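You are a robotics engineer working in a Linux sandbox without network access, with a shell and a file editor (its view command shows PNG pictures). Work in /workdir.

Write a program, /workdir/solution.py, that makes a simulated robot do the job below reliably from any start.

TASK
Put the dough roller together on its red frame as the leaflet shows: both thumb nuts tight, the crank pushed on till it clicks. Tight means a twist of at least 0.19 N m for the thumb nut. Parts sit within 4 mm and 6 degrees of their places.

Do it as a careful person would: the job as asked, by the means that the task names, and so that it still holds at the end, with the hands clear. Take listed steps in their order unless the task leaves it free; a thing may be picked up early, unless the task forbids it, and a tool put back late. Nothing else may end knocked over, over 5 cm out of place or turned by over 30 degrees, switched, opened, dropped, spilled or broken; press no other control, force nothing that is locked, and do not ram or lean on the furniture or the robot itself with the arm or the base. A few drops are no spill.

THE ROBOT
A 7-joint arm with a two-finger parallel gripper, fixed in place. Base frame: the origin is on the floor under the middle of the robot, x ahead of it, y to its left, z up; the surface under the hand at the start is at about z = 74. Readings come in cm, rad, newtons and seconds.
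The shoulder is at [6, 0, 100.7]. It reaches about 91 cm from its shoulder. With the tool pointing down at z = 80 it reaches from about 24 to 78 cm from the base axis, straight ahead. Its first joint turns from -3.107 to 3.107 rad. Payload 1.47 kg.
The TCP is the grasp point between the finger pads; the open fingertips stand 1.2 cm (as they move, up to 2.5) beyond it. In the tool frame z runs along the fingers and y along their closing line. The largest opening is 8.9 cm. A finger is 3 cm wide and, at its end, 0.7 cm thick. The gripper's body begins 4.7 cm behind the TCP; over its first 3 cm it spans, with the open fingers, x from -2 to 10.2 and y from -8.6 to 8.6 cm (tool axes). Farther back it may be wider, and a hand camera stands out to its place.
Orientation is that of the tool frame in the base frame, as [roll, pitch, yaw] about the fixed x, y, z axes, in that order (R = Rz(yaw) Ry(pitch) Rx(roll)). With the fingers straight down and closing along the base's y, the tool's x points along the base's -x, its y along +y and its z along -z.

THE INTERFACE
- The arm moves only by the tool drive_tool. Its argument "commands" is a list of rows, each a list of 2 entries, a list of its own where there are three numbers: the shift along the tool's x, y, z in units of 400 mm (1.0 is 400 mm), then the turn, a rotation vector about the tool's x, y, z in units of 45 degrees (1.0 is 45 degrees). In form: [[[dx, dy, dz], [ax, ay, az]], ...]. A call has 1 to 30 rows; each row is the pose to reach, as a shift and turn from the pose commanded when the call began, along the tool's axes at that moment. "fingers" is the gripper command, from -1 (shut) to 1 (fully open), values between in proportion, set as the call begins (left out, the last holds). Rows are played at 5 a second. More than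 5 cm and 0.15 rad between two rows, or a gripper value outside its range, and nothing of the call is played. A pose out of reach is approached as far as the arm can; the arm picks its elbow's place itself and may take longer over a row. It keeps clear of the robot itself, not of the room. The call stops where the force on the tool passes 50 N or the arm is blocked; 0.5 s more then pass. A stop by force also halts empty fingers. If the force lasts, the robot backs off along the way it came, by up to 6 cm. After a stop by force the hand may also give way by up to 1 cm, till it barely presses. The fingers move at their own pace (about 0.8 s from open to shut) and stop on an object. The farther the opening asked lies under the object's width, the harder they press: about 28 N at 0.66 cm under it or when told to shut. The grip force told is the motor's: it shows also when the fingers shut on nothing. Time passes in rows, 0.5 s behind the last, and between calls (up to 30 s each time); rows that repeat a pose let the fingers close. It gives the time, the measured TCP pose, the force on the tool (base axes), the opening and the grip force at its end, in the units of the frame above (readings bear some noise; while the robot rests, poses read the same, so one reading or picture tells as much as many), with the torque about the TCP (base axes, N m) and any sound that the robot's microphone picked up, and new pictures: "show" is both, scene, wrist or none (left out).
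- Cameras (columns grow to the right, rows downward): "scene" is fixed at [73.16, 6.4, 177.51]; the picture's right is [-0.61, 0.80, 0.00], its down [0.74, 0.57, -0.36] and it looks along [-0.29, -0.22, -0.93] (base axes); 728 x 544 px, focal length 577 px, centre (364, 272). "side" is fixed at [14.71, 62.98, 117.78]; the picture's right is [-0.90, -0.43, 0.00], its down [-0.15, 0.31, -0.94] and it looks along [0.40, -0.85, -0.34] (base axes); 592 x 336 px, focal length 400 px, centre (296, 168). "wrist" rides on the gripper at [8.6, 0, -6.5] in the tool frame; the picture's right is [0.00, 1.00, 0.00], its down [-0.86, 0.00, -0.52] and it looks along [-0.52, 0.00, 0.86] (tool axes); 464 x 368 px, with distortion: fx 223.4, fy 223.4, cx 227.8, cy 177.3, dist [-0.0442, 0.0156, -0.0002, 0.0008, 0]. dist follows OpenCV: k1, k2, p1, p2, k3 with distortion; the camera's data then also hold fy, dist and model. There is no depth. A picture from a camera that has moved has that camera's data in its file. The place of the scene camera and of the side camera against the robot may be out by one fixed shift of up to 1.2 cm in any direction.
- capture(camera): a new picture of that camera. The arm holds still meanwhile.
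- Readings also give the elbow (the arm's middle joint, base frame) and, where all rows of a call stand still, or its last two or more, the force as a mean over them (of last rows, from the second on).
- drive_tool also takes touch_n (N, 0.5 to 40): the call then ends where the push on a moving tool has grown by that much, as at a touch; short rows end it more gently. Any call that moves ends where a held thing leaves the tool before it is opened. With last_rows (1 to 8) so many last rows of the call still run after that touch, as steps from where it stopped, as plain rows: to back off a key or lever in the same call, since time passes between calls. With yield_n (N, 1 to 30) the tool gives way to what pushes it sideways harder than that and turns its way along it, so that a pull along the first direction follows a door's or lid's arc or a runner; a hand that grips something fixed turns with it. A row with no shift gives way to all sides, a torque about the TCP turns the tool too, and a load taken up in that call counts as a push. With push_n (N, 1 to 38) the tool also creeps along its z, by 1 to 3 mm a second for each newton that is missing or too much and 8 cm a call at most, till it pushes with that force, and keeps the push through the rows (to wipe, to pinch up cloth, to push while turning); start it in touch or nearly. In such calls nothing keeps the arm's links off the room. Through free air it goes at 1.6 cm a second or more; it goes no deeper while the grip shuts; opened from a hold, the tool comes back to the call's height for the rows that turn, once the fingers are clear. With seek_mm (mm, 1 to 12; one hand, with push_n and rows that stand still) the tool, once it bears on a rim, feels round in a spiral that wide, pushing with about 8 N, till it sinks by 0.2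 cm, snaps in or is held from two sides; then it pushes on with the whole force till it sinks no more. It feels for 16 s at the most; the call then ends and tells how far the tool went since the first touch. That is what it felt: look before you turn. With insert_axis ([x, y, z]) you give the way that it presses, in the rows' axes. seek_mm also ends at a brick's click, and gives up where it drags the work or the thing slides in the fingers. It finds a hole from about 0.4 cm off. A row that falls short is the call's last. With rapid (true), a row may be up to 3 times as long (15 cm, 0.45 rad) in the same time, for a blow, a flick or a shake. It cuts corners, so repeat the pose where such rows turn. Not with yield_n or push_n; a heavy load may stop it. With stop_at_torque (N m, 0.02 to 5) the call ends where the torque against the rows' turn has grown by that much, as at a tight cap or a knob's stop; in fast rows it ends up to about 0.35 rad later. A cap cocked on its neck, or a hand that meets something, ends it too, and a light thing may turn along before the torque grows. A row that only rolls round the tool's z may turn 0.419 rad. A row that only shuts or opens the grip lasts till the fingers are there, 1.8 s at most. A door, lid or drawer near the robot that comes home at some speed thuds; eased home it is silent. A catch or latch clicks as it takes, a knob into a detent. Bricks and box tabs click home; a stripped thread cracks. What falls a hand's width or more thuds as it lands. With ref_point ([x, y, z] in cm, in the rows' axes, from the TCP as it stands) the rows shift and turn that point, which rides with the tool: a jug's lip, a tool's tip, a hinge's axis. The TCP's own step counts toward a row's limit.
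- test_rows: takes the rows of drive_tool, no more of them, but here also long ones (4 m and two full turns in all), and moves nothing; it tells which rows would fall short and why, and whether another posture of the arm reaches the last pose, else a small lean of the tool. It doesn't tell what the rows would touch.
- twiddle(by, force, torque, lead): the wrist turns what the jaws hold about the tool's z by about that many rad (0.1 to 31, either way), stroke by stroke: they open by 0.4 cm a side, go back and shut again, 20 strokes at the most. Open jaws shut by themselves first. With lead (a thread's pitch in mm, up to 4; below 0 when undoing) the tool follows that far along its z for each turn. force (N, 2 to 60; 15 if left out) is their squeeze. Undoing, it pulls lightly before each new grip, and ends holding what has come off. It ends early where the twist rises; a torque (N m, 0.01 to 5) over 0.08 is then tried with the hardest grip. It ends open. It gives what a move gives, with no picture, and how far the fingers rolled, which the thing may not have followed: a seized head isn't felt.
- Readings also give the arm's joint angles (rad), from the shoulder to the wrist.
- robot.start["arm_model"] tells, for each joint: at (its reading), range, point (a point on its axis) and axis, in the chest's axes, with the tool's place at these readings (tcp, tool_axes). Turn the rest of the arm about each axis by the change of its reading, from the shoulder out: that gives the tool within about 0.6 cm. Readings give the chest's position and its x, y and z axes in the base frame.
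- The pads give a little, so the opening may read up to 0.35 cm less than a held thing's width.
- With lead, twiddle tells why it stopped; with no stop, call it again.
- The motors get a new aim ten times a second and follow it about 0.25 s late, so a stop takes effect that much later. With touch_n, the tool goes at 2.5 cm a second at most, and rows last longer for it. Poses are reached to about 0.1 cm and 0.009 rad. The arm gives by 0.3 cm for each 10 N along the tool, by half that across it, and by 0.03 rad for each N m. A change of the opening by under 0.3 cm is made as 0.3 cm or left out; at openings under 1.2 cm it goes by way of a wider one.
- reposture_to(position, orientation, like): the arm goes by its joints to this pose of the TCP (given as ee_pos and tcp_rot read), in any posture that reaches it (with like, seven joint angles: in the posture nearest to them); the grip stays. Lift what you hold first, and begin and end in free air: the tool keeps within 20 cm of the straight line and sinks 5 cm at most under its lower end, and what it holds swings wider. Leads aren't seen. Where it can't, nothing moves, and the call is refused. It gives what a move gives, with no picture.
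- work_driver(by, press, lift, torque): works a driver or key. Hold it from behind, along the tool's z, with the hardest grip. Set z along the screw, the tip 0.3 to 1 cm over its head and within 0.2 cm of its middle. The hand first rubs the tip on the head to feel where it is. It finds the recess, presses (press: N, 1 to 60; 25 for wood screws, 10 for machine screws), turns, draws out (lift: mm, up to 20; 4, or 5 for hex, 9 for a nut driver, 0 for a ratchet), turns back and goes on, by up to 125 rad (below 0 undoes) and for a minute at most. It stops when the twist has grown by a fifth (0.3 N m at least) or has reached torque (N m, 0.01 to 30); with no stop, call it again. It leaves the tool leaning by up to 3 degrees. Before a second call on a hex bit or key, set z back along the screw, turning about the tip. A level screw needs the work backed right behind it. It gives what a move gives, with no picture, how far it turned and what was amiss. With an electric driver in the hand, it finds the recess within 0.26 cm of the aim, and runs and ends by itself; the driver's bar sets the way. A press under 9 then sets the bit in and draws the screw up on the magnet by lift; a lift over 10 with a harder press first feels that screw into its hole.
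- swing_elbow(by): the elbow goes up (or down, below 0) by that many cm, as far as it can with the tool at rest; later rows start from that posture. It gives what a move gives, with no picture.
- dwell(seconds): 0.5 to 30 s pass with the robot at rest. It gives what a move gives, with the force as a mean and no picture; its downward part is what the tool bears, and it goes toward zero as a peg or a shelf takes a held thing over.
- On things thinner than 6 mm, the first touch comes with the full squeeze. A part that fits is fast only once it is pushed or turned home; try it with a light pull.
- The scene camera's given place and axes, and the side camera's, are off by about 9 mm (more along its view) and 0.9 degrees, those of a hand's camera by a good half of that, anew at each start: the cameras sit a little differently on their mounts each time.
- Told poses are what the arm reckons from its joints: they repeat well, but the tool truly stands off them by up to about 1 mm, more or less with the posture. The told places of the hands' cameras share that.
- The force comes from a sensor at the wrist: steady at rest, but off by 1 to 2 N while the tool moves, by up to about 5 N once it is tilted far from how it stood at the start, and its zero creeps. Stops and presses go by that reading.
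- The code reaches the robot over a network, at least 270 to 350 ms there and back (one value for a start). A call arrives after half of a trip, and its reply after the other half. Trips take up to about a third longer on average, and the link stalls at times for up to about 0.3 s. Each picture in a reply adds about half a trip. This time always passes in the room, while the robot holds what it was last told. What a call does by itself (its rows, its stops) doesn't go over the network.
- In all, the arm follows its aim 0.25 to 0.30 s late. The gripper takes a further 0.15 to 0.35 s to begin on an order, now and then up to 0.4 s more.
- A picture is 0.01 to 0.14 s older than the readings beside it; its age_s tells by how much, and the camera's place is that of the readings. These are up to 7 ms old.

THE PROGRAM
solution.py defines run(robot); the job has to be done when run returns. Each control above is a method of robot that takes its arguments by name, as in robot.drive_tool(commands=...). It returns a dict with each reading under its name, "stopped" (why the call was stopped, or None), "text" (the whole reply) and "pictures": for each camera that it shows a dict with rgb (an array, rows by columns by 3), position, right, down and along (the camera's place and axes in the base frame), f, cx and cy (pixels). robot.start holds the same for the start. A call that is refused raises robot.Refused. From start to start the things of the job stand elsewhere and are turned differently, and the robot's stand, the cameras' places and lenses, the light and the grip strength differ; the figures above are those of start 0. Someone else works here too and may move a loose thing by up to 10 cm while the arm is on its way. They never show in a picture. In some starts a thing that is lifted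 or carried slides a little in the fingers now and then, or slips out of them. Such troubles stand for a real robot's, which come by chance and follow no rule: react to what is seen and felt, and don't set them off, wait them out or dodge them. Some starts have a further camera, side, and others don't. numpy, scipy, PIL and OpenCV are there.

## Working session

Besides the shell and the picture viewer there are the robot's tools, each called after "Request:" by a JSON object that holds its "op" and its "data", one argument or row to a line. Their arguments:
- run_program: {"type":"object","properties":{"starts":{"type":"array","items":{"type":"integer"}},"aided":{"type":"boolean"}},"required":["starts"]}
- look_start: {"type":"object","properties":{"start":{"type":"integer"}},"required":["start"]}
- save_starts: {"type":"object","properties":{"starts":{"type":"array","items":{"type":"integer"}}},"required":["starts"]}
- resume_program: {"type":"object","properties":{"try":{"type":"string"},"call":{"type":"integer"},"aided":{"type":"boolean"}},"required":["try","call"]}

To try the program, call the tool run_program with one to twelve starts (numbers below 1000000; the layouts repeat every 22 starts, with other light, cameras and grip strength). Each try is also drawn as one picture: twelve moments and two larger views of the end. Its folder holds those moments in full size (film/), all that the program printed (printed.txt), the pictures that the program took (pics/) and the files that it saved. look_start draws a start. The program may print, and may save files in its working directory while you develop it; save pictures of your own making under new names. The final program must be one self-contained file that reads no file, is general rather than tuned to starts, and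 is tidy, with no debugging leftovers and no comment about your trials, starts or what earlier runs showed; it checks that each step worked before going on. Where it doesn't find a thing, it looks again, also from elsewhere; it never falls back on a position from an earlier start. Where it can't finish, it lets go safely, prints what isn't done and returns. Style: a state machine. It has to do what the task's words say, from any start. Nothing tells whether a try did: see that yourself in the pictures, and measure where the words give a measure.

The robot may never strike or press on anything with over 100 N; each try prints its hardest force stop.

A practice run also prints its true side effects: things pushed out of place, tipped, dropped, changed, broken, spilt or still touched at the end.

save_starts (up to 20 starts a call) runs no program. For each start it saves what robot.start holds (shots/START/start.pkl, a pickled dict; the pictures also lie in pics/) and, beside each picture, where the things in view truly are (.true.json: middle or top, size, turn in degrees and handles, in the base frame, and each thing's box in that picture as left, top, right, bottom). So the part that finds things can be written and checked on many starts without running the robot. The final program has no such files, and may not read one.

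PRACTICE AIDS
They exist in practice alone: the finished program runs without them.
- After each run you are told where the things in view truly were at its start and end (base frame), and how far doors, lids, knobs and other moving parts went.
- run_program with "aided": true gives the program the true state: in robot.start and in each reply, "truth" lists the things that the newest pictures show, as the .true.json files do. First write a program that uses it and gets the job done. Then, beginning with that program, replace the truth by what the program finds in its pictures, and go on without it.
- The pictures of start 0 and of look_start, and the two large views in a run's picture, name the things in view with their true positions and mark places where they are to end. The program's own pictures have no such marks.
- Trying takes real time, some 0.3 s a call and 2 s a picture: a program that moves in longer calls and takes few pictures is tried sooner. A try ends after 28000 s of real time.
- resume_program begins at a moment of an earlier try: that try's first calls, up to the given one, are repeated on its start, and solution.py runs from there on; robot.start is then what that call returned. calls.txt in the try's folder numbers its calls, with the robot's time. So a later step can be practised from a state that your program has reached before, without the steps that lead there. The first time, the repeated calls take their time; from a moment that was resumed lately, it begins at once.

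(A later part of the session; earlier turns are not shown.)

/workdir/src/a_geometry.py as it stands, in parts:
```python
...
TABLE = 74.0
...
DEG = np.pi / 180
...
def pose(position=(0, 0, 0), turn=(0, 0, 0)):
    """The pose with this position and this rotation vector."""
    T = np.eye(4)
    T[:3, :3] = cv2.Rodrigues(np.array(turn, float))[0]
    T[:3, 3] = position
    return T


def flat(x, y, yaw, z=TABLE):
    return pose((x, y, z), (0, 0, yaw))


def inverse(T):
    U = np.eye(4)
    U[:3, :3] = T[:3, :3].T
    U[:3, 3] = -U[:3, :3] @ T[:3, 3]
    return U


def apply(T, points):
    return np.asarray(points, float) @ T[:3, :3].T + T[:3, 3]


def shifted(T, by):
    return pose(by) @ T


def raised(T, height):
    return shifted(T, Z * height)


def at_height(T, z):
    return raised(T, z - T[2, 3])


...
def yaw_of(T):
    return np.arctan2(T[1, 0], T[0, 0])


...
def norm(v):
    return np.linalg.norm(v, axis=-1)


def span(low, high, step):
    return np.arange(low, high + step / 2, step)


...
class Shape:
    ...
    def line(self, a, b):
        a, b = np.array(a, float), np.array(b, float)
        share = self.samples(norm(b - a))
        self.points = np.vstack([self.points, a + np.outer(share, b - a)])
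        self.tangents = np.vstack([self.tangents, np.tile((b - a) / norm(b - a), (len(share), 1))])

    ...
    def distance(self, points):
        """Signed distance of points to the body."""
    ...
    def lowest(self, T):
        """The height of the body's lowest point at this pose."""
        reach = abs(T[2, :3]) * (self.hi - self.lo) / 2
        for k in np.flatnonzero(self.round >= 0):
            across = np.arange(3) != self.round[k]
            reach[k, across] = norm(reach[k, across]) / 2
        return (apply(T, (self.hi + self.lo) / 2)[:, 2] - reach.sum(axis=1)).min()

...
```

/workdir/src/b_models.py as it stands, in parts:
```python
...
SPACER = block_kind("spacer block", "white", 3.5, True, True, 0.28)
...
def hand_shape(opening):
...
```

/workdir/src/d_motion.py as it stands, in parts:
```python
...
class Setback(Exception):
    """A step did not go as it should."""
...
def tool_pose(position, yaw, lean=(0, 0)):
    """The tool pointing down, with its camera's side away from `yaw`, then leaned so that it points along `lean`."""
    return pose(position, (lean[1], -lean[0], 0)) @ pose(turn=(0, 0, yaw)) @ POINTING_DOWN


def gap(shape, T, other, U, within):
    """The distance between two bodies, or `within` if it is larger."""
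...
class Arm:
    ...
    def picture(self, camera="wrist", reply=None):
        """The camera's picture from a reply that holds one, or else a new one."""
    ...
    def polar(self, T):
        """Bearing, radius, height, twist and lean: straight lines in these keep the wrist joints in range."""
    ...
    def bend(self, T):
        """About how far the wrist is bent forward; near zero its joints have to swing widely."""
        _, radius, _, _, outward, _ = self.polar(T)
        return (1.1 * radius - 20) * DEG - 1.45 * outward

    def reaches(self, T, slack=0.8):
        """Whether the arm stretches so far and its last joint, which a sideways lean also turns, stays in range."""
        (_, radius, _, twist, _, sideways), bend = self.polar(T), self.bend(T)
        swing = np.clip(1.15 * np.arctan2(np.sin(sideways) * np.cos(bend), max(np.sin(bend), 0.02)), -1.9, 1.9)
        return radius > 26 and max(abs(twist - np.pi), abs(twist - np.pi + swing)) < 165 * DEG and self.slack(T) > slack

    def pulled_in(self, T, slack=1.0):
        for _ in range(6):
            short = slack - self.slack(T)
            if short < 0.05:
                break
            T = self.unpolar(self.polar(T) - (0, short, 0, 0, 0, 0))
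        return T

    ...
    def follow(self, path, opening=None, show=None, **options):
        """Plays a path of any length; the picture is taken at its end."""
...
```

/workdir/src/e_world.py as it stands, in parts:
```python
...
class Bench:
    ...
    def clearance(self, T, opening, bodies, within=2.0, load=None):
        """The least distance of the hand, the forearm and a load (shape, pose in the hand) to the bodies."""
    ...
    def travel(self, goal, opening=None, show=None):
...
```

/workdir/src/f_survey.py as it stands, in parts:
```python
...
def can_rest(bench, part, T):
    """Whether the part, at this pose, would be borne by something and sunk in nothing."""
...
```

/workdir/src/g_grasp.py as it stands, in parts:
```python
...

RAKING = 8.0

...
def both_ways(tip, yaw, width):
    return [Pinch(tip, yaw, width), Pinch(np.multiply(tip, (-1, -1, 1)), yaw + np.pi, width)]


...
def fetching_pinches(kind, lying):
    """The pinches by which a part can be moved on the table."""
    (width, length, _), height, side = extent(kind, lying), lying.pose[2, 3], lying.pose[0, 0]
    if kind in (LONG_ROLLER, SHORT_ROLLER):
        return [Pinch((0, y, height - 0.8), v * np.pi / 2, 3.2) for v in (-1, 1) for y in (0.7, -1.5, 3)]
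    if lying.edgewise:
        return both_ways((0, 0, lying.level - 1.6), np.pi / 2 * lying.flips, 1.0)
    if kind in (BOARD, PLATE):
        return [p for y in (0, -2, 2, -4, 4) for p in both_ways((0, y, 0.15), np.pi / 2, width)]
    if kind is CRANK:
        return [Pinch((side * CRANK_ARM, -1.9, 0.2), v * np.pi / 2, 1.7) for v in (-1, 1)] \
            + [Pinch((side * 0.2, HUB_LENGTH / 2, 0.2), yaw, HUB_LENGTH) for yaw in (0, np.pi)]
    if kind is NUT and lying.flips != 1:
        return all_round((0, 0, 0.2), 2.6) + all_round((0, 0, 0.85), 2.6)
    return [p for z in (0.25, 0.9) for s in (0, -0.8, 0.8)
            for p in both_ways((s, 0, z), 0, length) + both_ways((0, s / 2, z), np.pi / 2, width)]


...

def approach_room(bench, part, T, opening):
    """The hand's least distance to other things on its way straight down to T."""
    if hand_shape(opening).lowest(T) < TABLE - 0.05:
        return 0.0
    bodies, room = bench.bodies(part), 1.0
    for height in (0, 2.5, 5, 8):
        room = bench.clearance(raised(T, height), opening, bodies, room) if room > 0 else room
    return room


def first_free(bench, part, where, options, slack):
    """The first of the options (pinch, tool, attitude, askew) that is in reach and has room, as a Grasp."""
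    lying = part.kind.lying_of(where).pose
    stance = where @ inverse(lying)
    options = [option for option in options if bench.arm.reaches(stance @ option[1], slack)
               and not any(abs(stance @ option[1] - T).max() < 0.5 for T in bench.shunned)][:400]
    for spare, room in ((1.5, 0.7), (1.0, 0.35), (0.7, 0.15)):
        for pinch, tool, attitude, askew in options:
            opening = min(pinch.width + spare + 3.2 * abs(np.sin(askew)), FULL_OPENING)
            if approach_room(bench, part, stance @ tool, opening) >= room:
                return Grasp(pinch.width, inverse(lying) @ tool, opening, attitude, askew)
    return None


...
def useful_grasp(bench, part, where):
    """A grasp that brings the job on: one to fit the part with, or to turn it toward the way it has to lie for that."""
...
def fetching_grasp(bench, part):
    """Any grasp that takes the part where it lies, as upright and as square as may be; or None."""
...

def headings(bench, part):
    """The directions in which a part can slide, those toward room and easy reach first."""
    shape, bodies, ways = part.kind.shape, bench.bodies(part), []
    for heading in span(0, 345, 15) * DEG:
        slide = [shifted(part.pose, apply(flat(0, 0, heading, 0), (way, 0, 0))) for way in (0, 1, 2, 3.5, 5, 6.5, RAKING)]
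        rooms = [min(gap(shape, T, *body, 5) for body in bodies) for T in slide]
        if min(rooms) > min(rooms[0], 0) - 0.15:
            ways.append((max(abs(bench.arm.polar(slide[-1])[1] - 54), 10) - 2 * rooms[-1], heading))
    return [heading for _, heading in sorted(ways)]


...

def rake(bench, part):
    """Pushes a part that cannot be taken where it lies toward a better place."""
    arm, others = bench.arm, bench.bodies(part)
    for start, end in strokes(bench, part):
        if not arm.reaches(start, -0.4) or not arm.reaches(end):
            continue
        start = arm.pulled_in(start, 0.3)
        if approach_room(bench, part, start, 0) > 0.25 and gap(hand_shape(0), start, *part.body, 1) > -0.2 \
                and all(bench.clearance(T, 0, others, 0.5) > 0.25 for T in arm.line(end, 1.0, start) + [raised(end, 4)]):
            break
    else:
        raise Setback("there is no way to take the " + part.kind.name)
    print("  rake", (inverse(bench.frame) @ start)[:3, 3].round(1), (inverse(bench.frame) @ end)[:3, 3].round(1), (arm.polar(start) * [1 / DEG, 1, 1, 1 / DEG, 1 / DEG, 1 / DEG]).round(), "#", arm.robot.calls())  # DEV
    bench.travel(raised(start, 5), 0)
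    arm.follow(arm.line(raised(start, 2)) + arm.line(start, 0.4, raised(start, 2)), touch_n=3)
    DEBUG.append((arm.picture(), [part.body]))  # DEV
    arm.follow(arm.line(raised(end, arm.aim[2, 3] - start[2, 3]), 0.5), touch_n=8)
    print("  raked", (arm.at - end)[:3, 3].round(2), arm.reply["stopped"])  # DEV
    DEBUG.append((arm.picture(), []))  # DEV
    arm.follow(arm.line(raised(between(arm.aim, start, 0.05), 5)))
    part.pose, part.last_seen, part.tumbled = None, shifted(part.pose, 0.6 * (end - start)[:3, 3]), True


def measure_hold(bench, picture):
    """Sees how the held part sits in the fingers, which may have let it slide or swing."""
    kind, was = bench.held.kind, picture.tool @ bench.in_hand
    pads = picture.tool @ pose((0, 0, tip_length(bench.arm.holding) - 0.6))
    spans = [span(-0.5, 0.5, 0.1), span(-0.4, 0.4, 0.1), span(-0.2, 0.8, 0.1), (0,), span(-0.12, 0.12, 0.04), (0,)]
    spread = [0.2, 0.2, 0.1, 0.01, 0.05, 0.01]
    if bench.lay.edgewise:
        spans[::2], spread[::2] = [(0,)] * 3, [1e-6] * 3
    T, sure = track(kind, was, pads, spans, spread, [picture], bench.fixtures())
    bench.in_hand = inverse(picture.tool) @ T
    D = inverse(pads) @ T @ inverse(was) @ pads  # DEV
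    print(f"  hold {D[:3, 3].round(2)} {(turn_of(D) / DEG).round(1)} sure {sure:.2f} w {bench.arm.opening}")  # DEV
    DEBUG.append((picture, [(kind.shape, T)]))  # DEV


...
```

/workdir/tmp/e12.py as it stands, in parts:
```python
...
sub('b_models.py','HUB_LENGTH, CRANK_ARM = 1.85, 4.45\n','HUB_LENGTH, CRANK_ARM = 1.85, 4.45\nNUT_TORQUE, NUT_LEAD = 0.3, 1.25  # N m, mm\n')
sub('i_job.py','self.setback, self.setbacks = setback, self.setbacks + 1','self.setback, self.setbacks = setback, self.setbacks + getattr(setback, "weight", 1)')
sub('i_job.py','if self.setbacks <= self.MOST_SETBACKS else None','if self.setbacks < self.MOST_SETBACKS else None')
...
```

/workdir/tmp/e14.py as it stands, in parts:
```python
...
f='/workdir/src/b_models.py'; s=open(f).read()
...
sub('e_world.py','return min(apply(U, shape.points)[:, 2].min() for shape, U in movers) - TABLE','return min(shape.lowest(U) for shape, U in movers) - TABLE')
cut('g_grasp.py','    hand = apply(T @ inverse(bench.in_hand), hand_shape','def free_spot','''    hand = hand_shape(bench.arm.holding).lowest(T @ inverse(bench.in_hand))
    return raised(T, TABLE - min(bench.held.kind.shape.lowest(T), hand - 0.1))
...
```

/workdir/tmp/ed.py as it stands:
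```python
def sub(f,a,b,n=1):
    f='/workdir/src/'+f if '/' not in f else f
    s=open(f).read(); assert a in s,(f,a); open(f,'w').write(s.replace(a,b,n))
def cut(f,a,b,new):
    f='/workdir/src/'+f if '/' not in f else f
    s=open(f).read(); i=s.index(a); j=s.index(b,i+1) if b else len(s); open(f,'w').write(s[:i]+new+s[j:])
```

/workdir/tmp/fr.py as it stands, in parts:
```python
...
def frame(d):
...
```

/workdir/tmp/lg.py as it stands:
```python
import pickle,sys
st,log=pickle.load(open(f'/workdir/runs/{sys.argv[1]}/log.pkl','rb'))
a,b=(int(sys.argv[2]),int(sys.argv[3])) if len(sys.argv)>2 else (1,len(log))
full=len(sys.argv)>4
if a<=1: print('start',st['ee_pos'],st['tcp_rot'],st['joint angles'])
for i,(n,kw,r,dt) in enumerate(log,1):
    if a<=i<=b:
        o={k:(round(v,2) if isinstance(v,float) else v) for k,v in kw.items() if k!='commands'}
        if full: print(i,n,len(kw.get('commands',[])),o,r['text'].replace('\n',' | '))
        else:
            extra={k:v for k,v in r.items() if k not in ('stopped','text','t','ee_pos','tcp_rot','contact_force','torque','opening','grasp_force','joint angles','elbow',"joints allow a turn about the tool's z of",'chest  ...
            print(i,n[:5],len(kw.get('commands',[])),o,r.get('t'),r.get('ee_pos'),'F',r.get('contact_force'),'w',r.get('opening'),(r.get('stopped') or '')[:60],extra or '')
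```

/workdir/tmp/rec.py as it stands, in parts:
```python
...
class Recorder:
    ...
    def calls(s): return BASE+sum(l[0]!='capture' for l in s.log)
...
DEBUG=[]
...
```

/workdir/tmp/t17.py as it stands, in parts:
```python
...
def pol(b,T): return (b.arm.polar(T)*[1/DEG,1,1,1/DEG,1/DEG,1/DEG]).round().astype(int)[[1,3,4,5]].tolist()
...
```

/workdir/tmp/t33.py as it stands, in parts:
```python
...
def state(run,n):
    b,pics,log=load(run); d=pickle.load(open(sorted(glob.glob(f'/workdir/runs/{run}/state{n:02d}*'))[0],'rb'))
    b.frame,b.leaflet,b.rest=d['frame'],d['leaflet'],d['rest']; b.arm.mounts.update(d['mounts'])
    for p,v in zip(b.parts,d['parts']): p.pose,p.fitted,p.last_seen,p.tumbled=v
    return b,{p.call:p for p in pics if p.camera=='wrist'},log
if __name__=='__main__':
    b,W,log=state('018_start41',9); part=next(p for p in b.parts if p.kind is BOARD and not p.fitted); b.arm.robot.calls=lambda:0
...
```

```bash
cd /workdir; grep -hv "^  find" runs/020_start4[48]/out.txt | cut -c1-400; python3 tmp/lg.py 020_start48 | grep -B3 -A2 "passed\|50 N\|force on the tool [a-bd-z]" | cut -c1-200
```

```text
[{'name': 'brass bearing block', 'centre': [58.5, -53.7, 74.9], 'size': [1.9, 3.2, 1.8], 'yaw': 139.0, 'tilt': 0, 'foot_top_z': [74.0, 75.8]}, {'name': 'brass bearing block', 'centre': [50.3, -48.3, 74.9], 'size': [1.9, 3.2, 1.8], 'yaw': -135.0, 'tilt': 0, 'foot_top_z': [74.0, 75.8]}, {'name': 'spacer block', 'centre': [39.3, -2.8, 75.7], 'size': [1.9, 3.2, 3.5], 'yaw': 152.0, 'tilt': 0, 'foot_top
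DRAG feed board 0 180 z 0.08 [0.  0.1 0.5] [0.76 0.34 1.85] [1.2 0.2 4.1] moved 3.01 lying 0
DRAG feed board 30 180 z 0.05 [-0.1  0.5  0.6] [-0.2   0.33  2.18] [-1.9  0.5  5.4] moved 2.91 lying 0
DRAG feed board 30 90 z -0.0 [-0.2  0.2  0.6] [-0.38  0.56  1.86] [0.4 0.7 2.6] moved 2.99 lying 0
DRAG spacer block 0 180 z -0.92 [0.  0.3 0. ] [-0.1   0.25  0.  ] [ 0.   0.2 -0.2] moved 6.83 lying 0
DRAG spacer block 30 180 z 0.02 [-0.2  0.7 -0.4] [-0.05  0.92  1.75] [-0.2  0.5 -0.2] moved 0.33 lying 0
DRAG spacer block 30 90 z -0.01 [0.  0.6 0.4] [-0.65  1.02  3.56] [-0.2  2.2  7.6] moved 2.69 lying 1
DRAG brass bearing block 0 180 z 0.07 [-0.5  0.5  0.7] [-0.32  0.34  1.9 ] [ 0.4 -0.4  3.9] moved 3.12 lying 0
DRAG brass bearing block 30 180 z -0.2 [-0.4  0.8 -0.2] [-0.68  1.04  1.58] [-1.2  2.2  3.2] moved 2.99 lying 0
DRAG brass bearing block 30 90 z -0.08 [-0.4  1.1 -0.4] [-0.5   1.44  0.76] [-0.1  0.9  0.1] moved 2.17 lying 0
DRAG thumb nut 0 180 z 0.07 [-0.3  0.6  0.3] [-0.46  0.73  2.08] [ 1.1 -0.6  4.2] moved 2.25 lying 0
DRAG thumb nut 30 180 z 0.03 [-0.7  1.   0.2] [-0.71  1.01  1.94] [-0.4  0.9 -0.3] moved -0.16 lying 0
DRAG thumb nut 30 90 z -0.03 [-0.5  1.  -0.1] [-0.48  1.14  1.83] [ 0.7 -0.2  3.6] moved 2.61 lying 0
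crank no way
DRAG crank 30 180 z 0.12 [-0.5  1.1  0.3] [-0.75  1.24  1.55] [-1.1  0.9  3.6] moved 2.93 lying 0
DRAG crank 30 90 z 0.06 [-0.9  1.2  0.5] [-0.75  1.03  1.47] [-0.1  0.3  3.1] moved 3.14 lying 0
DRAG top plate 0 180 z 0.06 [-0.8  0.3  0.7] [0.47 0.27 1.71] [1.1 1.  4.1] moved 2.87 lying 0
DRAG top plate 30 180 z 0.05 [-1.1  0.3  0.6] [-1.04  0.48  2.26] [-2.7 -0.7  4.5] moved 2.92 lying 0
DRAG top plate 30 90 z -0.02 [-0.5  0.1  0.8] [-1.89  0.    3.65] [1.1 1.1 3.1] moved 2.77 lying 0
[{'name': 'brass bearing block', 'centre': [66.5, -32.1, 74.9], 'size': [1.9, 3.2, 1.8], 'yaw': 76.0, 'tilt': 0, 'foot_top_z': [74.0, 75.8]}, {'name': 'brass bearing block', 'centre': [61.4, -20.8, 74.9], 'size': [1.9, 3.2, 1.8], 'yaw': -156.0, 'tilt': 0, 'foot_top_z': [74.0, 75.8]}, {'name': 'spacer block', 'centre': [58.9, -28.1, 75.7], 'size': [1.9, 3.2, 3.5], 'yaw': 77.0, 'tilt': 0, 'foot_top_
DRAG feed board 0 180 z 0.01 [0.  0.1 0.8] [0.17 0.01 2.34] [ 1.  -0.3  4.3] moved 2.86 lying 0
feed board no way
DRAG feed board 30 90 z 3.79 [ 0.7 -0.9  0.8] [-0.02 -2.46  2.31] [36.8  9.6 -2.5] moved -0.0 lying 0
DRAG spacer block 0 180 z 0.0 [ 0.5 -0.5  0.7] [ 0.1  -0.23  2.49] [ 1.5 -0.2  4. ] moved 3.03 lying 0
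DRAG spacer block 30 180 z -0.31 [ 0.2 -0.1  0.2] [-0.14 -0.09  1.86] [ 0.6 -0.1  2.3] moved 0.2 lying 0
DRAG spacer block 30 90 z -0.18 [-0.3 -0.7  0.6] [-0.14 -0.61  3.13] [ 0.8 -1.1  4.5] moved 1.2 lying 0
DRAG brass bearing block 0 180 z -0.03 [0.6 0.1 0.6] [0.12 0.47 2.43] [ 1.3 -0.7  3.3] moved 2.87 lying 0
DRAG brass bearing block 30 180 z -0.33 [0.  0.  1.4] [0.23 0.07 3.19] [-0.8  0.5  3.5] moved 2.76 lying 0
DRAG brass bearing block 30 90 z -0.14 [ 0.  -0.2  0.7] [-0.33 -0.37  3.25] [ 0.9 -1.   3.5] moved 2.91 lying 0
DRAG thumb nut 0 180 z 0.0 [0.5 0.3 0.8] [ 0.74 -0.68  1.88] [ 1.7 -1.2  3.9] moved 2.65 lying 0
DRAG thumb nut 30 180 z -0.05 [ 0.  -0.1  0.4] [ 0.91 -0.24  2.87] [ 0.1 -0.3 -0.3] moved 0.21 lying 0
DRAG thumb nut 30 90 z -0.14 [-0.1 -0.1  0.7] [-0.28  0.03  2.42] [ 0.1 -0.3  0.6] moved 1.23 lying 0
DRAG crank 0 180 z 0.06 [0.2 0.3 0.8] [0.23 0.1  1.77] [ 1.5 -0.4  3. ] moved 2.93 lying 0
DRAG crank 30 180 z -0.02 [ 0.7 -0.3  0.2] [-0.66  0.18  2.78] [-0.7 -0.1  3.3] moved 2.84 lying 0
DRAG crank 30 90 z -0.09 [ 0.2 -0.6  0.4] [ 0.09 -0.23  1.77] [ 1.4 -1.3  3.9] moved 2.99 lying 0
DRAG top plate 0 180 z -0.02 [ 0.4 -0.5  1. ] [-0.16 -0.37  2.43] [38.1 -6.7 -2.1] moved 0.04 lying 0
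top plate no way
top plate no way
15 drive 9 {'show': 'wrist', 'fingers': 1.0} 74.4 [64.76, 15.49, 86.99] F [0.0, -0.1, -0.4] w 8.84  
16 drive 16 {'show': 'wrist', 'fingers': 1.0} 79.0 [65.74, 11.07, 86.94] F [0.6, 0.2, -0.2] w 8.84  
17 drive 11 {'fingers': -1.0} 89.0 [62.28, 12.47, 81.9] F [3.8, 1.1, 6.1] w 0.0  
18 drive 2 {} 90.7 [62.96, 12.36, 81.14] F [1.5, 0.0, 0.8] w 0.23 stopped in row 2: the force on the tool passed its limit at  {'stops so far': '1, the hardest at 55 N'}
19 drive 23 {'touch_n': 3} 92.2 [63.03, 12.5, 81.25] F [0.7, -0.9, 0.8] w 0.0 stopped in row 3: the force on the tool changed by as much a {'stops so far': '1, the hardest at 55 N'}
20 drive 3 {} 93.9 [63.04, 12.5, 81.25] F [0.5, -2.3, 2.4] w 0.0  {'stops so far': '1, the hardest at 55 N'}
--
123 drive 8 {'touch_n': 3} 414.2 [70.82, -10.16, 77.42] F [0.4, -0.5, 1.0] w 0.0 stopped in row 6: the force on the tool changed by as much a {'stops so far': '1, the hardest at 55 N'}
124 drive 3 {} 415.8 [70.83, -10.16, 77.42] F [0.0, -0.4, 2.8] w 0.0  {'stops so far': '1, the hardest at 55 N'}
125 drive 8 {} 418.4 [69.04, -9.81, 77.45] F [38.1, -6.7, -2.1] w 0.0  {'stops so far': '1, the hardest at 55 N'}
126 drive 4 {'fingers': 0.8} 419.7 [68.58, -9.74, 77.95] F [5.7, -0.5, 3.7] w 1.64 stopped in row 2: the force on the tool passed its limit at  {'stops so far': '2, the hardest at 68 N'}
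127 drive 9 {'show': 'wrist', 'fingers': 1.0} 422.6 [72.14, -6.81, 89.63] F [0.5, 0.3, -0.2] w 8.87  {'stops so far': '2, the hardest at 68 N'}
128 drive 16 {'show': 'wrist', 'fingers': 1.0} 427.2 [70.95, -13.7, 89.59] F [0.3, 0.3, 0.2] w 8.87  {'stops so far': '2, the hardest at 68 N'}
```

```bash
cd /workdir/tmp; cat > e15.py <<'E'
from ed import *
cut('g_grasp.py','def headings','def measure_hold','''def slides(bench, part):
    """The shifts by which a part could slide over its ground, those toward room and easy reach first."""
    bodies, found = bench.bodies(part), []

    def room(shift, within):
        return min(gap(part.kind.shape, shifted(part.pose, shift), *body, within) for body in bodies)

    tight = min(room(0.1 * Z, 1), 0) - 0.25
    for heading in span(0, 345, 15) * DEG:
        shifts = np.outer(span(1, DRAGGING, 1), apply(flat(0, 0, heading, 0), X))
        for shift in list(itertools.takewhile(lambda shift: room(shift + 0.1 * Z, 1) > tight, shifts))[2:][-1:]:
            radius = bench.arm.polar(shifted(part.pose, shift))[1]
            found.append((max(abs(radius - 54), 10) - room(shift, 5) - room(shift + 3 * Z, 8) - 0.5 * norm(shift), shift))
    return [shift for _, shift in sorted(found, key=lambda f: f[0])]


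def presses(bench, part):
    """The tool's poses in which the shut fingertips bear on a part's top, the upright and central ones first."""
    shape, hand = part.kind.shape, hand_shape(0)
    ticks = np.linspace(shape.lo.min(axis=0) + 0.35, shape.hi.max(axis=0) - 0.35, 7).T
    inner = np.array(list(itertools.product(*ticks)))
    inner = apply(part.pose, inner[shape.distance(inner) < -0.2])
    spots, middle = [], inner.mean(axis=0)
    for spot in sorted(inner[inner[:, 2] > inner[:, 2].max() - 0.5], key=lambda p: norm((p - middle)[:2]) - p[2]):
        if all(norm((spot - other)[:2]) > 0.9 for other in spots):
            spots.append(spot + 0.35 * Z)
    found = []
    headings = [bench.arm.polar(part.pose)[0], *(yaw_of(bench.frame) + span(0, 315, 45) * DEG)]
    for lean, heading, twist in itertools.product((0, 15, 25, 35, 45), headings, span(0, 270, 90) * DEG):
        T = tool_pose((0, 0, 0), heading + twist, lean * DEG * np.array([np.cos(heading), np.sin(heading)]))
        tips = apply(T, hand.points)
        foot = tips[tips[:, 2] < tips[:, 2].min() + 0.03].mean(axis=0)
        found += [(lean + 4 * norm((spot - middle)[:2]), shifted(T, spot - foot)) for spot in spots if lean or not twist]
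    return [T for _, T in sorted(found, key=lambda f: f[0])]


def plan_drag(bench, part):
    """The tool's poses at both ends of a stroke that drags a part to a better place, and the way out from them."""
    arm, others, starts = bench.arm, bench.bodies(part), []

    def free(T):
        return arm.reaches(T, 0.6) and arm.bend(T) > 5 * DEG and bench.clearance(T, 0, others, 0.5) > 0.25

    for T in filter(free, presses(bench, part)):
        starts += [(T, way) for way in (Z, -T[:3, 2]) if approach_room(bench, part, T, 0, way) > 0.25][:1]
        if len(starts) > 30:
            break
    for share, shift, (T, way) in itertools.product((1, 0.5), slides(bench, part), starts):
        end = shifted(T, share * shift)
        if all(map(free, arm.line(end, 1.0, T)[::-1])) and approach_room(bench, part, end, 0, way) > 0.25:
            return T, end, way
    raise Setback("there is no way to take the " + part.kind.name)


def drag(bench, part):
    """Bears lightly on a part that cannot be taken where it lies, and draws it along."""
    arm, (start, end, way) = bench.arm, plan_drag(bench, part)
    print("  drag", (inverse(bench.frame) @ start)[:3, 3].round(1), (inverse(bench.frame) @ end)[:3, 3].round(1), (arm.polar(start) * [1 / DEG, 1, 1, 1 / DEG, 1 / DEG, 1 / DEG]).round(), way.round(1), "#", arm.robot.calls())  # DEV
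    bench.travel(shifted(start, 8 * way), 0)
    if arm.follow(arm.line(raised(shifted(start, way), 0.3), 0.5), touch_n=4):
        arm.follow(arm.line(raised(start, 0.5), 0.3) + arm.line(raised(start, -0.8), 0.2, raised(start, 0.5)), touch_n=3)
        depth = start[2, 3] - arm.aim[2, 3] + 0.2
        DEBUG.append((arm.picture(), [part.body]))  # DEV
        arm.follow(arm.line(raised(end, -depth), 0.5, raised(start, -depth)), touch_n=10)
        print("  dragged", (arm.at - end)[:3, 3].round(2), arm.force, arm.reply["stopped"])  # DEV
    arm.follow(arm.line(arm.pulled_in(raised(shifted(arm.aim, 7 * way), 1), 0.6)))
    part.pose, part.last_seen, part.tumbled = None, shifted(part.pose, 0.6 * (end - start)[:3, 3]), True


''')
sub('g_grasp.py','RAKING = 8.0','DRAGGING = 8.0')
cut('g_grasp.py','def approach_room','def first_free','''def approach_room(bench, part, T, opening, way=Z):
    """The hand's least distance to other things as it comes to T from this side."""
    if hand_shape(opening).lowest(T) < TABLE - 0.05:
        return 0.0
    bodies, room = bench.bodies(part), 1.0
    for back in (0, 2.5, 5, 8):
        room = bench.clearance(shifted(T, back * way), opening, bodies, room) if room > 0 else room
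    return room


''')
sub('g_grasp.py','for y in (0, -2, 2, -4, 4) for p in both_ways((0, y, 0.15), np.pi / 2, width)]','for z in (0.15, 0.4) for y in (0, -2, 2, -4, 4) for p in both_ways((0, y, z), np.pi / 2, width)]')
sub('i_job.py','rake(bench, part)','drag(bench, part)')
E
python3 e15.py; cat > t37.py <<'E'
from t33 import *
import sys
def cover(n,kind,count,seed=0,rng_xy=(7.2,8)):
    b,W,log=state('018_start31',n); b.arm.robot.calls=lambda:0; rng=np.random.default_rng(seed)
    part=next(p for p in b.parts if p.kind is kind and not p.fitted); res=[]
    while len(res)<count:
        ly=kind.lyings[rng.integers(len(kind.lyings))]; x,y=rng.uniform(-1,1,2)*rng_xy
        T=b.frame@flat(0,0,rng.uniform(0,6.3),0.65)@ly.pose; T=shifted(T,np.r_[(apply(b.frame,(x,y,0))-kind.shape.middle(T))[:2],0])
        part.pose=T
        if min(gap(kind.shape,raised(T,.1),*o,.5) for o in b.bodies(part))<0 or not can_rest(b,part,T): continue
        out=''; t=time.time()
        for it in range(3):
            if useful_grasp(b,part,part.pose): out+='U'; break
            if fetching_grasp(b,part): out+='F'; break
            try: s,e,way=plan_drag(b,part)
            except Setback: out+='X'; break
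            out+='d'; part.pose=shifted(part.pose,(e-s)[:3,3])
            m=apply(inverse(b.frame),kind.shape.middle(part.pose))
            if abs(m[0])>8.5 or abs(m[1])>9.5: part.pose=at_height(part.pose,TABLE+ly.pose[2,3])
        res.append(out); print(n,kind.name[:6],round(x,1),round(y,1),kind.lyings.index(ly),out,round(time.time()-t,1),flush=True)
if __name__=='__main__':
    cover(int(sys.argv[1]),eval(sys.argv[2]),int(sys.argv[3]))
E
(timeout 500 python3 t37.py 3 SPACER 24 > c1.txt &  timeout 500 python3 t37.py 6 TOP_BLOCK 24 > c2.txt; wait); paste c1.txt c2.txt
```

```text
3 spacer -7.2 5.7 2 dU 8.7	6 top bl 4.5 6.6 2 dF 9.1
3 spacer -4.7 5.8 2 X 7.2	6 top bl -7.2 5.7 2 dU 8.0
3 spacer -2.9 -1.2 2 X 7.7	6 top bl -4.7 5.8 3 X 6.6
3 spacer -2.0 1.1 0 X 8.9	6 top bl -2.9 -1.2 2 X 11.1
3 spacer -2.3 -1.7 2 X 8.1	6 top bl -2.0 1.1 1 X 9.3
3 spacer -6.4 -2.6 2 X 6.8	6 top bl -2.3 -1.7 2 X 9.3
3 spacer 6.4 -2.2 1 dF 15.3	6 top bl -6.4 -2.6 3 F 5.1
3 spacer 6.2 -1.0 1 dF 10.1	6 top bl -2.9 2.8 2 X 8.0
3 spacer -0.0 -1.2 1 X 11.0	6 top bl 6.4 -2.2 2 dF 9.3
3 spacer 6.5 -0.6 1 dF 8.5	6 top bl 6.2 -1.0 2 F 5.3
3 spacer -0.0 0.5 2 X 8.2	6 top bl -0.0 -1.2 2 X 9.4
3 spacer -7.0 5.8 2 F 1.6	6 top bl 6.5 -0.6 1 dF 10.0
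3 spacer 6.6 -5.6 2 F 2.4	6 top bl -0.0 0.5 3 X 7.6
3 spacer 4.6 -0.3 1 dF 18.4	6 top bl -7.0 5.8 2 dF 8.6
3 spacer 4.3 6.8 2 X 7.0	6 top bl 6.6 -5.6 3 F 2.6
3 spacer -7.0 4.1 2 F 1.8	6 top bl 4.6 -0.3 1 dF 10.0
3 spacer 6.2 -6.9 2 F 2.6	6 top bl 4.3 6.8 3 X 6.0
3 spacer -2.2 -1.1 1 X 12.4	6 top bl -7.0 4.1 3 F 4.9
3 spacer 0.9 -3.9 0 X 8.5	6 top bl 6.2 -6.9 2 F 2.5
3 spacer 1.2 0.9 2 X 9.4	6 top bl -2.2 -1.1 2 X 9.2
3 spacer -3.0 -1.4 0 dF 11.1	6 top bl 0.9 -3.9 0 X 9.3
3 spacer 5.3 -7.0 0 F 3.1	6 top bl 1.2 0.9 3 X 8.5
3 spacer 0.2 -2.5 1 X 10.4	6 top bl -3.0 -1.4 0 X 8.7
3 spacer -4.4 0.4 2 dF 9.2	6 top bl 5.3 -7.0 1 F 4.7
```

```bash
cd /workdir/tmp; cat > t38.py <<'E'
from t33 import *
b,W,log=state('018_start31',3); b.arm.robot.calls=lambda:0; rng=np.random.default_rng(0); kind=SPACER
part=next(p for p in b.parts if p.kind is kind and not p.fitted)
print((inverse(b.frame)@b.leaflet)[:3,3], b.arm.polar(b.frame)[:2], yaw_of(b.frame))
for k in range(200):
    ly=kind.lyings[rng.integers(len(kind.lyings))]; x,y=rng.uniform(-1,1,2)*(7.2,8)
    T=b.frame@flat(0,0,rng.uniform(0,6.3),0.65)@ly.pose; T=shifted(T,np.r_[(apply(b.frame,(x,y,0))-kind.shape.middle(T))[:2],0])
    if (round(x,1),round(y,1)) in ((-4.7,5.8),(4.3,6.8),(-2.9,-1.2)):
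        part.pose=T; others=b.bodies(part); arm=b.arm
        print(x,y,'slides',[(inverse(b.frame)[:3,:3]@s)[:2].round(1).tolist() for s in slides(b,part)])
        P=presses(b,part); r=[T for T in P if arm.reaches(T,.6)]; r2=[T for T in r if arm.bend(T)>5*DEG]
        c=[(b.clearance(T,0,others,.5),T) for T in r]
        print(len(P),len(r),len(r2),[(round(v,2),pol(b,T)[3:].tolist(),round(arm.bend(T)/DEG)) for v,T in sorted(c,key=lambda v:-v[0])[:8]])
E
python3 t38.py
```

```text
[22.113 -4.855  0.   ] [-0.151 55.45 ] -0.009220222618673175
-4.67055906332315 5.810862757598185 slides [[-2.1, 7.7], [-4.1, 6.9], [-0.1, 8.0], [-5.7, 5.6], [-7.0, 3.9], [2.0, 7.7], [-7.7, 2.0], [-6.9, -4.1], [-8.0, -0.1], [-7.7, -2.1]]Traceback (most recent call last):
  File "/workdir/tmp/t38.py", line 13, in <module>
    print(len(P),len(r),len(r2),[(round(v,2),pol(b,T)[3:].tolist(),round(arm.bend(T)/DEG)) for v,T in sorted(c,key=lambda v:-v[0])[:8]])
                                             ^^^^^^^^^^^^^^^^^^^
AttributeError: 'list' object has no attribute 'tolist'
```

```bash
cd /workdir/tmp; sed -i 's/pol(b,T)\[3:\].tolist()/pol(b,T)[3:]/' t38.py; python3 t38.py
```

```text
[22.113 -4.855  0.   ] [-0.151 55.45 ] -0.009220222618673175
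-4.67055906332315 5.810862757598185 slides [[-2.1, 7.7], [-4.1, 6.9], [-0.1, 8.0], [-5.7, 5.6], [-7.0, 3.9], [2.0, 7.7], [-7.7, 2.0], [-6.9, -4.1], [-8.0, -0.1], [-7.7, -2.1]]
459 372 282 [(np.float64(0.03), [2], -31), (np.float64(0.03), [2], -31), (np.float64(0.03), [0], -31), (np.float64(0.03), [0], -31), (np.float64(0.02), [-31], -14), (0.01, [19], 10), (np.float64(-0.07), [-38], 61), (np.float64(-0.07), [0], -31)]
-2.884148776261659 -1.2370044608374648 slides [[-7.7, -2.1], [-8.0, -0.1], [-7.7, 2.0], [-7.0, 3.9], [-5.7, 5.6], [7.7, 2.1], [8.0, 0.1], [4.9, 5.0], [-1.5, 2.6], [3.4, 6.1], [5.2, 3.0], [-0.8, 2.9], [1.5, 5.8], [3.6, -3.5], [4.4, -2.5], [-0.0, 3.0], [4.8, -1.2], [2.0, -3.4]]
459 358 285 [(np.float64(0.15), [0], 1), (np.float64(0.13), [-1], -28), (np.float64(0.13), [-1], -28), (np.float64(-0.01), [3], 17), (np.float64(-0.02), [8], -27), (np.float64(-0.02), [6], -12), (np.float64(-0.02), [4], 2), (np.float64(-0.02), [0], -13)]
4.347080333543634 6.7764825565355125 slides [[2.0, 7.7], [-0.1, 8.0], [3.9, 7.0], [-2.1, 7.7], [-4.1, 6.9], [5.6, 5.7], [5.7, -5.6], [4.4, -2.5], [2.6, 1.5], [2.9, 0.8], [3.0, 0.0], [2.9, -0.7]]
459 342 288 [(np.float64(0.05), [-45], 46), (np.float64(-0.02), [-45], 45), (np.float64(-0.04), [-45], 46), (np.float64(-0.05), [-45], 45), (np.float64(-0.09), [-35], 45), (np.float64(-0.09), [-35], 45), (np.float64(-0.17), [44], 34), (np.float64(-0.28), [25], 81)]
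```

```bash
cd /workdir/tmp; cat > e16.py <<'E'
from ed import *
cut('g_grasp.py','    ticks = np.linspace(shape.lo','def plan_drag','''    inner = np.array(list(itertools.product(*np.linspace(shape.lo.min(axis=0), shape.hi.max(axis=0), 17).T)))
    inner = apply(part.pose, inner[shape.distance(inner) < -0.1])
    spots, middle, top = [], inner.mean(axis=0), inner[:, 2].max()
    for spot in sorted(inner[inner[:, 2] > top - 0.3], key=lambda p: -norm((p - middle)[:2])) + [np.r_[middle[:2], top]]:
        if all(norm((spot - other)[:2]) > 0.4 * np.ptp(inner[:, :2], axis=0).mean() for other in spots):
            spots.append(spot + 0.15 * (Z + (middle - spot) * (1, 1, 0)))
    found = []
    headings = [bench.arm.polar(part.pose)[0], *(yaw_of(bench.frame) + span(0, 315, 45) * DEG)]
    for lean, heading, twist in itertools.product((0, 12, 24, 36, 48), headings, span(0, 270, 90) * DEG):
        T = tool_pose((0, 0, 0), heading + twist, lean * DEG * np.array([np.cos(heading), np.sin(heading)]))
        tips = apply(T, hand.points)
        foot = tips[tips[:, 2] < tips[:, 2].min() + 0.03].mean(axis=0)
        for spot in spots if lean or not twist else ():
            found.append((lean + 4 * norm((spot - middle)[:2]), shifted(T, spot - foot)))
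            if abs(T[2, 0]) < 0.01:
                found.append((found[-1][0] + 10, shifted(found[-1][1], np.sign((spot - middle) @ T[:3, 0]) * T[:3, 0])))
    return [T for _, T in sorted(found, key=lambda f: f[0])]


''')
sub('g_grasp.py','bench.clearance(T, 0, others, 0.5) > 0.25','bench.clearance(T, 0, others, 0.3) > 0.15')
sub('g_grasp.py','approach_room(bench, part, T, 0, way) > 0.25','approach_room(bench, part, T, 0, way) > 0.15')
sub('g_grasp.py','approach_room(bench, part, end, 0, way) > 0.25','approach_room(bench, part, end, 0, way) > 0.15')
sub('g_grasp.py','arm.bend(T) > 5 * DEG and bench','arm.bend(T) > -10 * DEG and bench')
E
python3 e16.py; (timeout 550 python3 t37.py 3 SPACER 24 > c1.txt &  timeout 550 python3 t37.py 6 TOP_BLOCK 24 > c2.txt; wait); paste c1.txt c2.txt
```

```text
3 spacer -7.2 5.7 2 dU 7.1	6 top bl 4.5 6.6 2 dF 10.1
3 spacer -4.7 5.8 2 dF 12.0	6 top bl -7.2 5.7 2 dU 7.5
3 spacer -2.9 -1.2 2 dF 16.8	6 top bl -4.7 5.8 3 dU 11.2
3 spacer -2.0 1.1 0 X 11.7	6 top bl -2.9 -1.2 2 X 12.2
3 spacer -2.3 -1.7 2 dF 13.7	6 top bl -2.0 1.1 1 X 11.8
3 spacer -6.4 -2.6 2 dU 7.8	6 top bl -2.3 -1.7 2 X 9.3
3 spacer 6.4 -2.2 1 dF 19.4	6 top bl -6.4 -2.6 3 F 5.4
3 spacer 6.2 -1.0 1 dF 10.2	6 top bl -2.9 2.8 2 X 12.0
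3 spacer -0.0 -1.2 1 X 12.3	6 top bl 6.4 -2.2 2 dF 10.5
3 spacer 6.5 -0.6 1 dF 15.6	6 top bl 6.2 -1.0 2 F 6.2
3 spacer -0.0 0.5 2 X 19.3	6 top bl -0.0 -1.2 2 X 11.6
3 spacer -7.0 5.8 2 F 2.8	6 top bl 6.5 -0.6 1 dF 14.4
3 spacer 6.6 -5.6 2 F 4.7	6 top bl -0.0 0.5 3 X 21.5
3 spacer 4.6 -0.3 1 dF 29.1	6 top bl -7.0 5.8 2 dF 19.1
3 spacer 4.3 6.8 2 dU 11.9	6 top bl 6.6 -5.6 3 F 6.3
3 spacer -7.0 4.1 2 F 1.7	6 top bl 4.6 -0.3 1 ddF 47.2
3 spacer 6.2 -6.9 2 F 3.1	6 top bl 4.3 6.8 3 dU 16.2
3 spacer -2.2 -1.1 1 dF 16.2	6 top bl -7.0 4.1 3 F 7.8
3 spacer 0.9 -3.9 0 X 12.0	6 top bl 6.2 -6.9 2 F 3.4
3 spacer 1.2 0.9 2 X 17.4	6 top bl -2.2 -1.1 2 X 15.1
3 spacer -3.0 -1.4 0 dF 17.7	6 top bl 0.9 -3.9 0 X 15.4
3 spacer 5.3 -7.0 0 F 4.0	6 top bl 1.2 0.9 3 X 15.7
3 spacer 0.2 -2.5 1 X 17.8	6 top bl -3.0 -1.4 0 X 16.5
3 spacer -4.4 0.4 2 dF 15.6	6 top bl 5.3 -7.0 1 F 5.0
```

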